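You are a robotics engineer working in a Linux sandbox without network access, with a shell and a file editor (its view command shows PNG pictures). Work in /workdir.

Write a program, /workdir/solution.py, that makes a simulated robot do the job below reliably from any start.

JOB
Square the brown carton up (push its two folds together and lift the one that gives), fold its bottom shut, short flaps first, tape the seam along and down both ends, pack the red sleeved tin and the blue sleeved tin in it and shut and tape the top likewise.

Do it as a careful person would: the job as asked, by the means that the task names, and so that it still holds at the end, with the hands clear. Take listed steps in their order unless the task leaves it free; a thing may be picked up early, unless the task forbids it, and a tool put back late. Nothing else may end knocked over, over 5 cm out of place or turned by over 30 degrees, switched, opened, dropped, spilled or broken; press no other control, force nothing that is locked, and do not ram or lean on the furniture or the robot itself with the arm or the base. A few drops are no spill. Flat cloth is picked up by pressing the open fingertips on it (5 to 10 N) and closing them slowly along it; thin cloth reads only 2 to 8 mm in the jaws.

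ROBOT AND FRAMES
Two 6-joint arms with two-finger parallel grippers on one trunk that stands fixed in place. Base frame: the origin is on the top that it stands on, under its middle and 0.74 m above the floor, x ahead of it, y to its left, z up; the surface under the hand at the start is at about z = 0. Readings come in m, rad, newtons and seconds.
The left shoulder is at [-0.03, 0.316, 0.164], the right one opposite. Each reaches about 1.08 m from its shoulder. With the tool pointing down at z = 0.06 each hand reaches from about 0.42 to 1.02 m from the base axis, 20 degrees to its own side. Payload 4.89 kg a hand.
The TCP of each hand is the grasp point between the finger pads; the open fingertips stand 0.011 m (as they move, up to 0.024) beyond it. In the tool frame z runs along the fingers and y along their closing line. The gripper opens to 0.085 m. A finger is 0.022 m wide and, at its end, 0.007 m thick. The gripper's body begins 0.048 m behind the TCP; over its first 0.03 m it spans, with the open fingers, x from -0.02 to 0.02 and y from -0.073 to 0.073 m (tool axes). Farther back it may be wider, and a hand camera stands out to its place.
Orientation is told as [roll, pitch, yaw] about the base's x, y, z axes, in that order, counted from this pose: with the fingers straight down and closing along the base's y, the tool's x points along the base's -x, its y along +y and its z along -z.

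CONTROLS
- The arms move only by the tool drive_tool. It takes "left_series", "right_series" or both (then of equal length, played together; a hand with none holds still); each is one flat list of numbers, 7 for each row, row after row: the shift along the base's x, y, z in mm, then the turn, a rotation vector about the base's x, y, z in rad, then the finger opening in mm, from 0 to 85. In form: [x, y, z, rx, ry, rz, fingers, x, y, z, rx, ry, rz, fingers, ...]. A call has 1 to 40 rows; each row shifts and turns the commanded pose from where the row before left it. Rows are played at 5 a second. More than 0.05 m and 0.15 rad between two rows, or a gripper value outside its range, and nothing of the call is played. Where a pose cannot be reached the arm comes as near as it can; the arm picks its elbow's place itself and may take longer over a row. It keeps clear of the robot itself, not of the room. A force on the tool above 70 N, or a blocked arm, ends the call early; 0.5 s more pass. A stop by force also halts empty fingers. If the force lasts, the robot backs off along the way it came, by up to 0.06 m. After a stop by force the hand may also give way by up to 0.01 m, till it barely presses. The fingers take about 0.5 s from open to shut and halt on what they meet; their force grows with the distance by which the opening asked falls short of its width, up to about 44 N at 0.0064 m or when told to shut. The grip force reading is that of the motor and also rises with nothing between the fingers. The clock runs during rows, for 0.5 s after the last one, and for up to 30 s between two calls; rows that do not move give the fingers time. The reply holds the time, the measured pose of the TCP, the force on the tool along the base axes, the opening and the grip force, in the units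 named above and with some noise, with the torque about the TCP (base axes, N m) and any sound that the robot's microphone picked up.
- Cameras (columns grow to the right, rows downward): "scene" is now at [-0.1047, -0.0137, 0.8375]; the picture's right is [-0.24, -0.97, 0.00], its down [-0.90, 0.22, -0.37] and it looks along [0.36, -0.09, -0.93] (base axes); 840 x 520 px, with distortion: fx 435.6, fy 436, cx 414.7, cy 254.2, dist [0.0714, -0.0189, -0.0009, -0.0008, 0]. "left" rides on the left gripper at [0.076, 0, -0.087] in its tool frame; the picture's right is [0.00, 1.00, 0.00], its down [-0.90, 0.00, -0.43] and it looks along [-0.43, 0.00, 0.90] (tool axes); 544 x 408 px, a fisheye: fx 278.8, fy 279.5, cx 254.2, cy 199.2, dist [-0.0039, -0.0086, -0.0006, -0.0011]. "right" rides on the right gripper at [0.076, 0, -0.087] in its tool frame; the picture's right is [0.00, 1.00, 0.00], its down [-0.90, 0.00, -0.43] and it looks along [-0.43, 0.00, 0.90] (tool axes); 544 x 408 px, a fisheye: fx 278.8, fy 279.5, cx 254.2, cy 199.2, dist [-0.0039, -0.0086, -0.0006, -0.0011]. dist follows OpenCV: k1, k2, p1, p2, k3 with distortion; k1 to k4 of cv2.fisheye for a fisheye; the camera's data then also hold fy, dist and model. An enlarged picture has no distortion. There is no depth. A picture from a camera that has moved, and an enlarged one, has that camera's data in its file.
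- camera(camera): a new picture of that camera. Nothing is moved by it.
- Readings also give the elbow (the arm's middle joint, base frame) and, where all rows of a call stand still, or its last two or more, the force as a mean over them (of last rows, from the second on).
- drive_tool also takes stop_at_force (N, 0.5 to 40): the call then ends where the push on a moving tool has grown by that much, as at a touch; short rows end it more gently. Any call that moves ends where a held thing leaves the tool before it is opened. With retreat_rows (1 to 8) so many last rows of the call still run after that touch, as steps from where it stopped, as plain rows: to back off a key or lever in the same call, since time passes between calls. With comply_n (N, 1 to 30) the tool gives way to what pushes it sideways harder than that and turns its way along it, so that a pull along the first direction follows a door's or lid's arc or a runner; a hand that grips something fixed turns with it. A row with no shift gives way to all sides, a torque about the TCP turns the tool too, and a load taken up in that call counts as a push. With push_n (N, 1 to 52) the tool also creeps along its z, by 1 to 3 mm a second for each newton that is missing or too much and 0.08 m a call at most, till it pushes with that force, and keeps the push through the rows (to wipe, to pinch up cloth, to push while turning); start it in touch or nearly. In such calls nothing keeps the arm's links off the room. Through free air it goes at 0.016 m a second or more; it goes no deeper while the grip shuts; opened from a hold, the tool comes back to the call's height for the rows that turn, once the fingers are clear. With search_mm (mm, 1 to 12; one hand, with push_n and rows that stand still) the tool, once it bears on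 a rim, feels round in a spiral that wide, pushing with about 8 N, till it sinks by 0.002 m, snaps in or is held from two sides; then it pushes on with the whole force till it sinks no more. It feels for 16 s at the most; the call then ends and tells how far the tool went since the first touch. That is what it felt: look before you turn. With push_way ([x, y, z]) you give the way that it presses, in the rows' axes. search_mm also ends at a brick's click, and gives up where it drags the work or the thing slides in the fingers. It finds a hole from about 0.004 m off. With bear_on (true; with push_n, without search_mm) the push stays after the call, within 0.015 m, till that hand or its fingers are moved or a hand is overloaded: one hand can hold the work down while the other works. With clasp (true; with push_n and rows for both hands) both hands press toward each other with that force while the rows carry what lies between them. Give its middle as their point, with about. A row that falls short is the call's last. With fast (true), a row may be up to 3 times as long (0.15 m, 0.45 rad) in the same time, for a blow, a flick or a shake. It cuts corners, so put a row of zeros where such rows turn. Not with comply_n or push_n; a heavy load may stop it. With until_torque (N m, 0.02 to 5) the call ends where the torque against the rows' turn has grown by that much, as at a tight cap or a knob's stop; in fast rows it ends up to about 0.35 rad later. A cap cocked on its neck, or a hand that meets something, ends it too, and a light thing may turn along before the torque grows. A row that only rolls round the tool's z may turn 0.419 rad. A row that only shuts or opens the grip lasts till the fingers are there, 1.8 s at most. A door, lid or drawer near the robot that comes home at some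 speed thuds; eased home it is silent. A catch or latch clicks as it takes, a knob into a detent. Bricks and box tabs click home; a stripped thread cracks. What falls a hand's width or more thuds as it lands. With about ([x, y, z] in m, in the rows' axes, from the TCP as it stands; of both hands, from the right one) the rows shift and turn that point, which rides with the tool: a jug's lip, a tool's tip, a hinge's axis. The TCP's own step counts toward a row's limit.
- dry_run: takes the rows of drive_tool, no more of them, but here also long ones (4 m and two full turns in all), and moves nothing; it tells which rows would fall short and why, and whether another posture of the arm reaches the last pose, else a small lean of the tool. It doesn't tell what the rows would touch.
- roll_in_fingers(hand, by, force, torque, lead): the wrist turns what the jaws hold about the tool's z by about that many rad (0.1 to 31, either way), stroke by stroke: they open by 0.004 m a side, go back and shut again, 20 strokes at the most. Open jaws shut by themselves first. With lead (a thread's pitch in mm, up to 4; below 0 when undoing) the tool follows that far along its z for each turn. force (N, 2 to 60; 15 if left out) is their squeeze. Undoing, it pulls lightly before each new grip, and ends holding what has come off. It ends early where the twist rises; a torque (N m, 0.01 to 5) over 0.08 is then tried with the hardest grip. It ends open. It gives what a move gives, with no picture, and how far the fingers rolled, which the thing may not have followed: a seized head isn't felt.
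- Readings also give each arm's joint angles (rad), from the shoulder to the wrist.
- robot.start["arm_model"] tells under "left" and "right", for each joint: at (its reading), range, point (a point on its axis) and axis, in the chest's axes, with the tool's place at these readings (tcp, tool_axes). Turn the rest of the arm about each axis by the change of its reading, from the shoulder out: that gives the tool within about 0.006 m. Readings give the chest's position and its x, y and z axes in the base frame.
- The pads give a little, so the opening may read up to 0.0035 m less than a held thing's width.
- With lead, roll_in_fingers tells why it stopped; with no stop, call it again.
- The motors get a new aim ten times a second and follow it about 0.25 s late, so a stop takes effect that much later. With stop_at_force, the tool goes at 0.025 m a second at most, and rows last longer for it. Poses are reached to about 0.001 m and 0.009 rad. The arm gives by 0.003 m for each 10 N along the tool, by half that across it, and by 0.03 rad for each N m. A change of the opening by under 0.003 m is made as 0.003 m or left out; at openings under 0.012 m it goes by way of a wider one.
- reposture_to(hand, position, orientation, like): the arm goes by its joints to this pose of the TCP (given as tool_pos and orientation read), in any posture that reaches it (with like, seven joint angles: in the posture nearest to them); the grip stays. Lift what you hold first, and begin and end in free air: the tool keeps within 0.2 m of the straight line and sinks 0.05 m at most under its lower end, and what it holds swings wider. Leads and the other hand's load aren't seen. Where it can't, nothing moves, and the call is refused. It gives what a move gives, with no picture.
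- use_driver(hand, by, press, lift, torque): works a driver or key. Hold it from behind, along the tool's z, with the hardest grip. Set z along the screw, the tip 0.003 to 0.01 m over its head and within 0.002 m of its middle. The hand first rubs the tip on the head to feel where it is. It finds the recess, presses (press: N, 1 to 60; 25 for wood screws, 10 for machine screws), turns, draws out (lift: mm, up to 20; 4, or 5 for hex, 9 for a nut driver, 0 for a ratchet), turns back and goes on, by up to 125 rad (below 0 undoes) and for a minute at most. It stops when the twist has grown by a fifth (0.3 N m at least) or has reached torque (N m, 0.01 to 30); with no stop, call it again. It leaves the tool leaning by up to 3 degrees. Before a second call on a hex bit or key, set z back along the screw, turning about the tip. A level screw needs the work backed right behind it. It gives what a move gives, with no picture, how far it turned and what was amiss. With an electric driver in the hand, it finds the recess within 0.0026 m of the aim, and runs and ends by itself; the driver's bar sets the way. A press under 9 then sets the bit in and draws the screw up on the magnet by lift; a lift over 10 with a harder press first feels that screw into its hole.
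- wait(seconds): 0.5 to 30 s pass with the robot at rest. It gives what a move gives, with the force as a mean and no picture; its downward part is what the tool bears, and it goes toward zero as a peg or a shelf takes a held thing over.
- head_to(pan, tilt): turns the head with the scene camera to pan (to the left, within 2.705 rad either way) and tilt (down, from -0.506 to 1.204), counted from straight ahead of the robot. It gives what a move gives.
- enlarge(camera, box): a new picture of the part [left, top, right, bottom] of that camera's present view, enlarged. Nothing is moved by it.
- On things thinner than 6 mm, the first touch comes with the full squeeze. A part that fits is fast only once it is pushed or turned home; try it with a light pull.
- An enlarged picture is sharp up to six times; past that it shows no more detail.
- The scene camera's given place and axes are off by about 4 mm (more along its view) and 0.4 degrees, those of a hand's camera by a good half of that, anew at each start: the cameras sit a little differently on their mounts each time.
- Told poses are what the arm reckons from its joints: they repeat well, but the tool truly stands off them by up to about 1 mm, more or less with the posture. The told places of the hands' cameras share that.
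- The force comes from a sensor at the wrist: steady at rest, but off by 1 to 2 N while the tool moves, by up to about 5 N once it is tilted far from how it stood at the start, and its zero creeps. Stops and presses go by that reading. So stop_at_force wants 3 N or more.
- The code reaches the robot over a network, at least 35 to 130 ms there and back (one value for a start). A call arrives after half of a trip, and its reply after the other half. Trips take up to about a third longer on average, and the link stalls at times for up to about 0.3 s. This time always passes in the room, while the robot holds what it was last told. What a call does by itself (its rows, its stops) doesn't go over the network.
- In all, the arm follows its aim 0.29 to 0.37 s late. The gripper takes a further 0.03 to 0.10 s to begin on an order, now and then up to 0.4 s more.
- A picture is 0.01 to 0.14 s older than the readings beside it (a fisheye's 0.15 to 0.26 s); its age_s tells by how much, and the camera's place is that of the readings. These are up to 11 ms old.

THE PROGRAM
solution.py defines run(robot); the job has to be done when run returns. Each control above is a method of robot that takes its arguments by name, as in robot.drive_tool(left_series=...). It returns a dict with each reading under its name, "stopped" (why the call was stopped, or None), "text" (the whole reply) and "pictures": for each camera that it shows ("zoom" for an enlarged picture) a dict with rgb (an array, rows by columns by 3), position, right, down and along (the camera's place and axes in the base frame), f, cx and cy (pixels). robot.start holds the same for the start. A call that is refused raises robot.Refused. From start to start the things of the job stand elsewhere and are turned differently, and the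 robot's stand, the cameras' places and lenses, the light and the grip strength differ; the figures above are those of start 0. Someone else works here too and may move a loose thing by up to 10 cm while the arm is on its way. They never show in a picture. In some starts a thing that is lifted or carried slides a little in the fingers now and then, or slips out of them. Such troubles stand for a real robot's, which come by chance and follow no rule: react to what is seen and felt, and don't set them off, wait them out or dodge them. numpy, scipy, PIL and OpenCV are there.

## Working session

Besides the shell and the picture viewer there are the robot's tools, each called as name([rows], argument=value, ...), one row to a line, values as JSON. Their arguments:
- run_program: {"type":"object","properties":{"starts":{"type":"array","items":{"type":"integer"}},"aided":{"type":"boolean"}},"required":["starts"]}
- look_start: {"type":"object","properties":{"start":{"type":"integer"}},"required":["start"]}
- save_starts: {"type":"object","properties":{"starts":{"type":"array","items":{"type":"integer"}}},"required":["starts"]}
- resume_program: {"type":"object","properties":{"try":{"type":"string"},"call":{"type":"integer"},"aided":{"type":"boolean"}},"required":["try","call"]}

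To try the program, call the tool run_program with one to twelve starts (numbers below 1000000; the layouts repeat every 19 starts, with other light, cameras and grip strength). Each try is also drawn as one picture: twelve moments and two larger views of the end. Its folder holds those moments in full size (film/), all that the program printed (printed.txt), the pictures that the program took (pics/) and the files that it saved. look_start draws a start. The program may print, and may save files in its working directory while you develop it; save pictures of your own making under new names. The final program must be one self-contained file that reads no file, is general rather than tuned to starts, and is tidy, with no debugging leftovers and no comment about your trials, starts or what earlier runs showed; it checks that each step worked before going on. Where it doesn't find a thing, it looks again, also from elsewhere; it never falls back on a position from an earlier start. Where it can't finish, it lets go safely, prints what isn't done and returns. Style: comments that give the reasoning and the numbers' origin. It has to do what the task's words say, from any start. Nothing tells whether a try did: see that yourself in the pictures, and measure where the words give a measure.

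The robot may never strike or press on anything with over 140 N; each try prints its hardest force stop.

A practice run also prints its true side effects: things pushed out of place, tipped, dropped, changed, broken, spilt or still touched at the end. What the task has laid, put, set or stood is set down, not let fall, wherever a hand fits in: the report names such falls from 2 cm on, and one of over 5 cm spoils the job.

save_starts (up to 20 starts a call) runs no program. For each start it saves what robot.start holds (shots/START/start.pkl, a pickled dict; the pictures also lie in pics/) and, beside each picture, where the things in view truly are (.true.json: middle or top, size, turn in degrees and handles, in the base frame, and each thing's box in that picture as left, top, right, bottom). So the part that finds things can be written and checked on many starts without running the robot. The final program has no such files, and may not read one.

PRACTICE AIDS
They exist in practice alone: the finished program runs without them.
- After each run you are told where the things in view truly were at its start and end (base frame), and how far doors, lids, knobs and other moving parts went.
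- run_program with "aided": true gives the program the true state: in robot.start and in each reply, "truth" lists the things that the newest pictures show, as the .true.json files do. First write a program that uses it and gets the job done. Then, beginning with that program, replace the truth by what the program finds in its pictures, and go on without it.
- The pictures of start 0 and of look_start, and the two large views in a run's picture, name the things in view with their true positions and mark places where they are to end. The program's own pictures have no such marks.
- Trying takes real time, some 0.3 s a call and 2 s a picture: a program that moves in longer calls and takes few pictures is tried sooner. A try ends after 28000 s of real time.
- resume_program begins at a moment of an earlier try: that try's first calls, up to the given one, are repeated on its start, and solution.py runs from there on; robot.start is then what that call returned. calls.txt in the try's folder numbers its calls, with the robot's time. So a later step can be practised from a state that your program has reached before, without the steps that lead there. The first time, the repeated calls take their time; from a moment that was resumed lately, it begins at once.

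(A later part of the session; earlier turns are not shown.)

View /workdir/v/a.png

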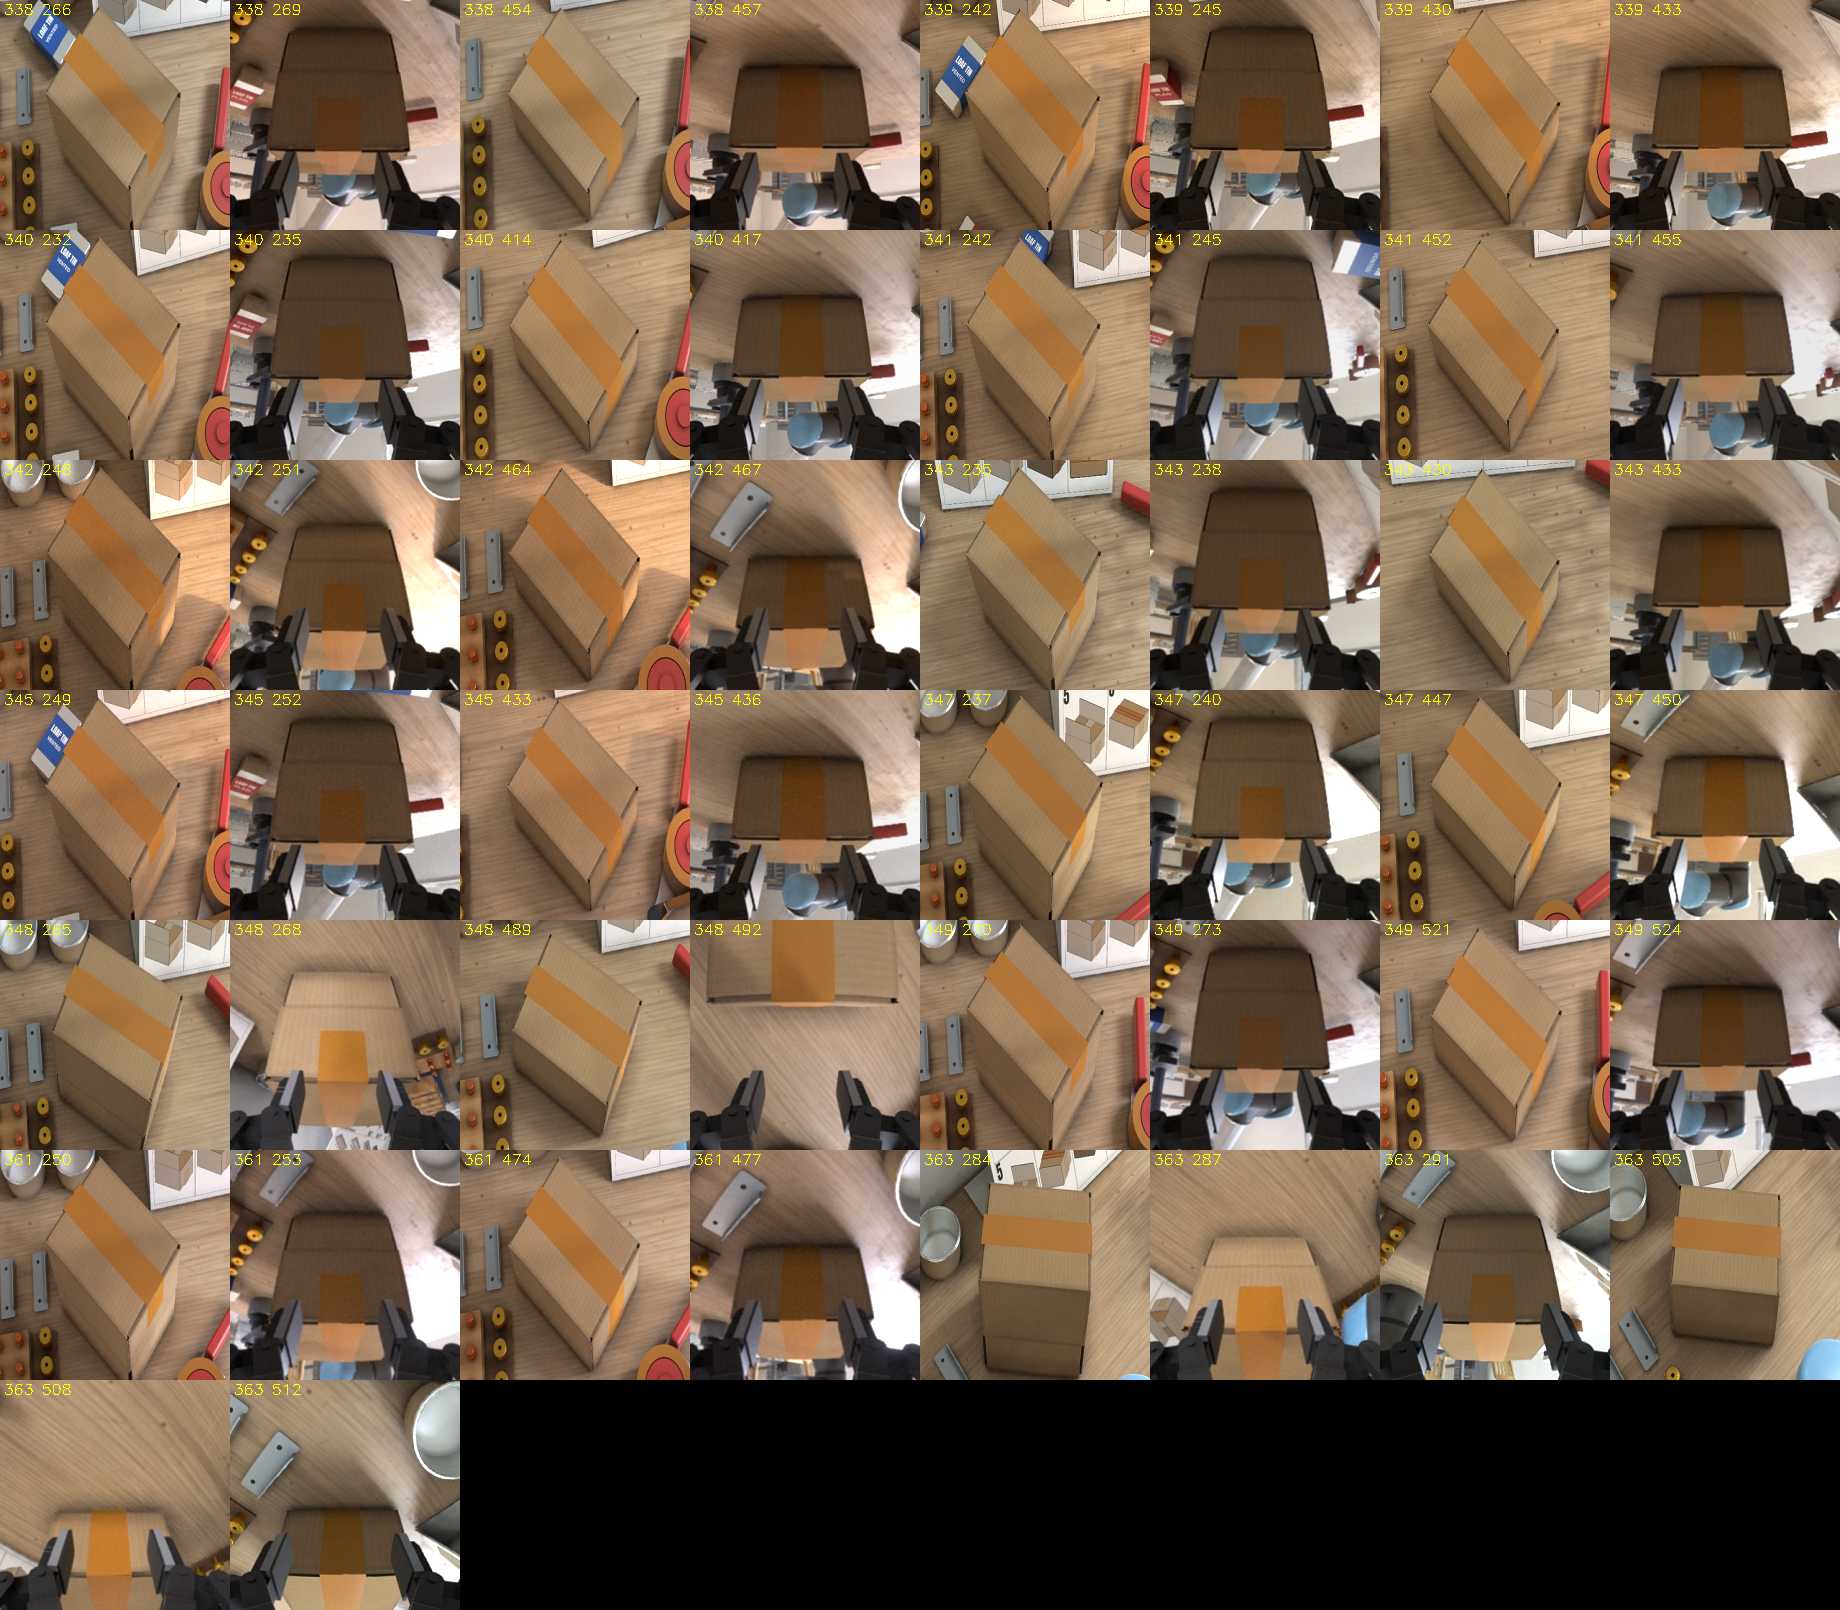

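View /workdir/v/c.png

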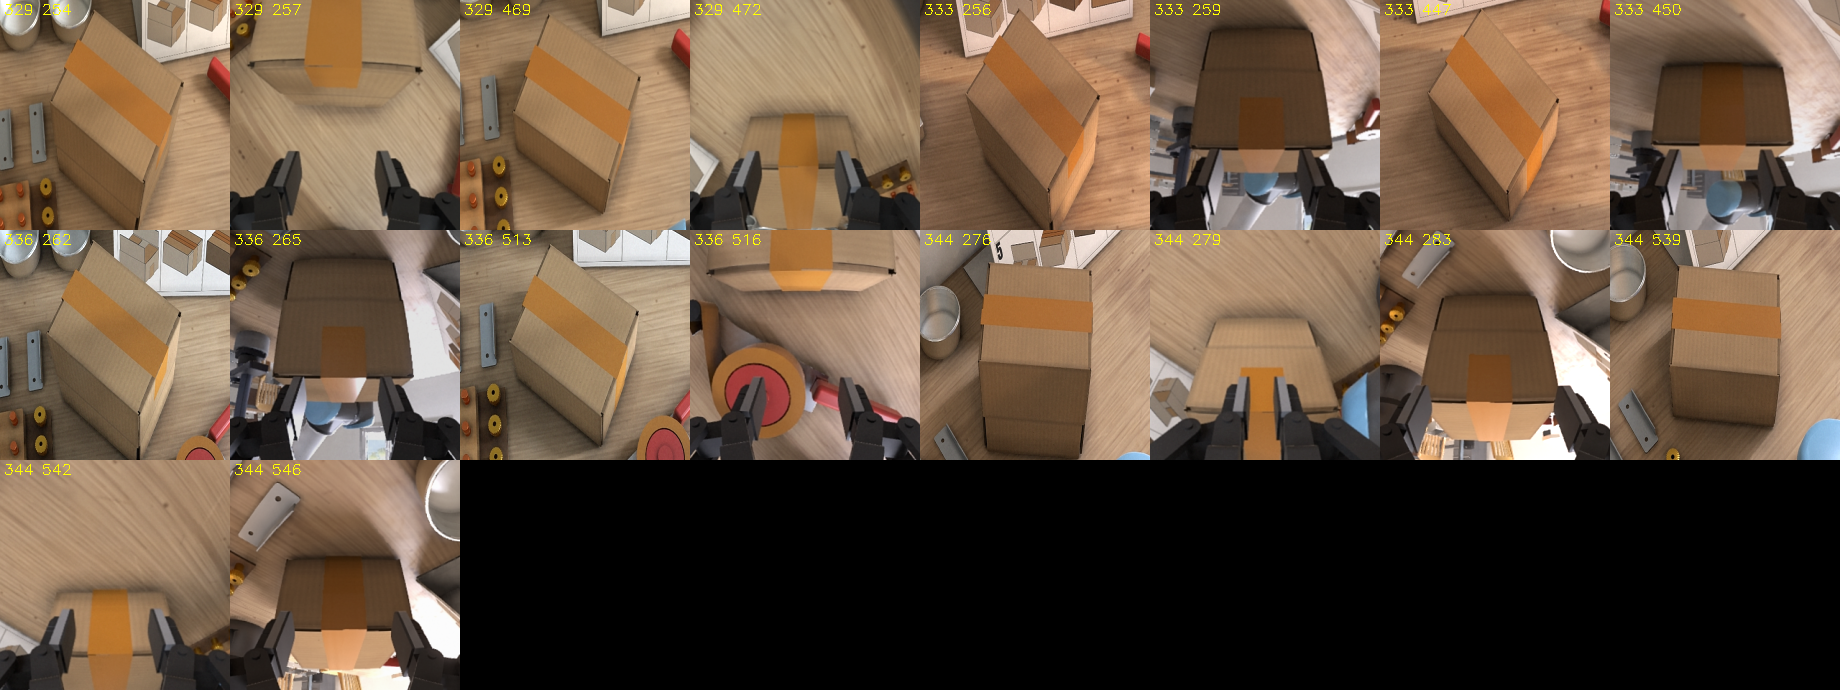

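View /workdir/v/b.png

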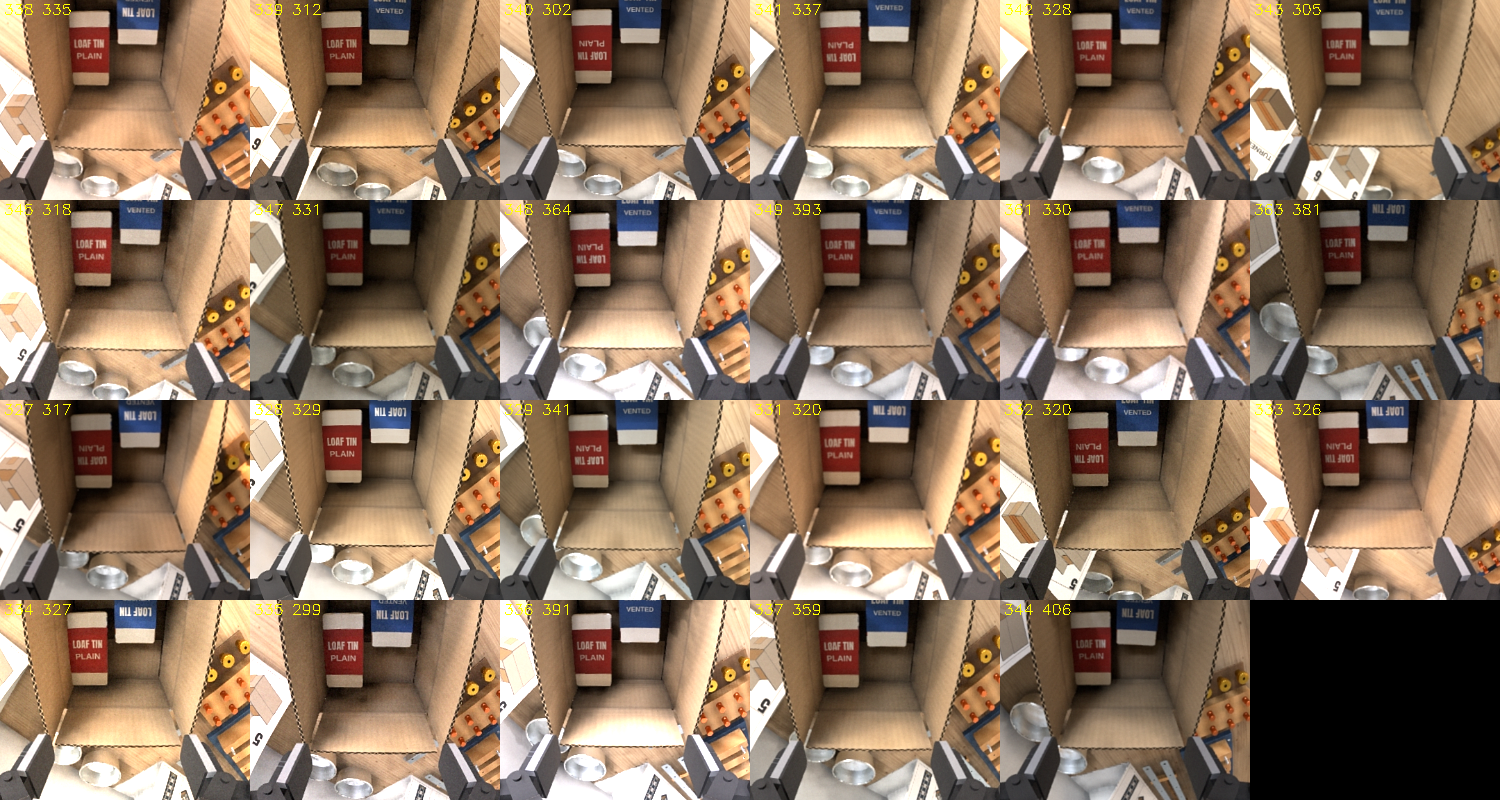

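```bash
cd /workdir && ls runs | grep '^094' && for d in runs/094_*; do cmp solution.py $d/solution.py && echo same $d; done; wc solution.py; python -m py_compile solution.py && echo ok; grep -nE "open\(|imwrite|pickle|truth|np\.save|\.json" solution.py | head
```

```text
094_start338
094_start339
094_start340
094_start341
094_start342
094_start343
094_start345
094_start347
094_start348
094_start349
094_start361
094_start363
same runs/094_start338
same runs/094_start339
same runs/094_start340
same runs/094_start341
same runs/094_start342
same runs/094_start343
same runs/094_start345
same runs/094_start347
same runs/094_start348
same runs/094_start349
same runs/094_start361
same runs/094_start363
  2598  18475 145772 solution.py
ok
2069:                self.open(arm, min(arm.width + 0.016, OPEN))
2104:    def open(self, arm, opening):
2111:        self.open(arm, JAWS[name] if name == "gun" else arm.width + 0.016)
2517:        self.open(worker, worker.width + 0.008)
```

```bash
cd /workdir && ls runs/094_start349; for s in 338 339 340 341 342 343 345 347 348 349 361 363; do echo "== $s"; cut -c1-200 runs/094_start$s/printed.txt | grep -v '^Done' | head -12; echo "done lines: $(grep -c '^Done' runs/094_start$s/printed.txt)"; done
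```

```text
calls.txt
film
film.png
pics
printed.txt
solution.py
== 338
Letting go and looking again: the blue tin is not where it was.
done lines: 12
== 339
done lines: 12
== 340
done lines: 12
== 341
done lines: 12
== 342
Letting go and looking again: the carton is not where it was.
done lines: 12
== 343
done lines: 12
== 345
done lines: 12
== 347
done lines: 12
== 348
Letting go and looking again: the blue tin is not where it was.
done lines: 12
== 349
Letting go and looking again: a move was stopped (stopped in row 5 (left hand): the held thing left the tool; the commanded pose is now the measured one).
Letting go and looking again: the red tin is not where it was.
Letting go and looking again: the fingers missed the red tin.
done lines: 12
== 361
Letting go and looking again: the gun has slid in the fingers.
done lines: 12
== 363
done lines: 12
```

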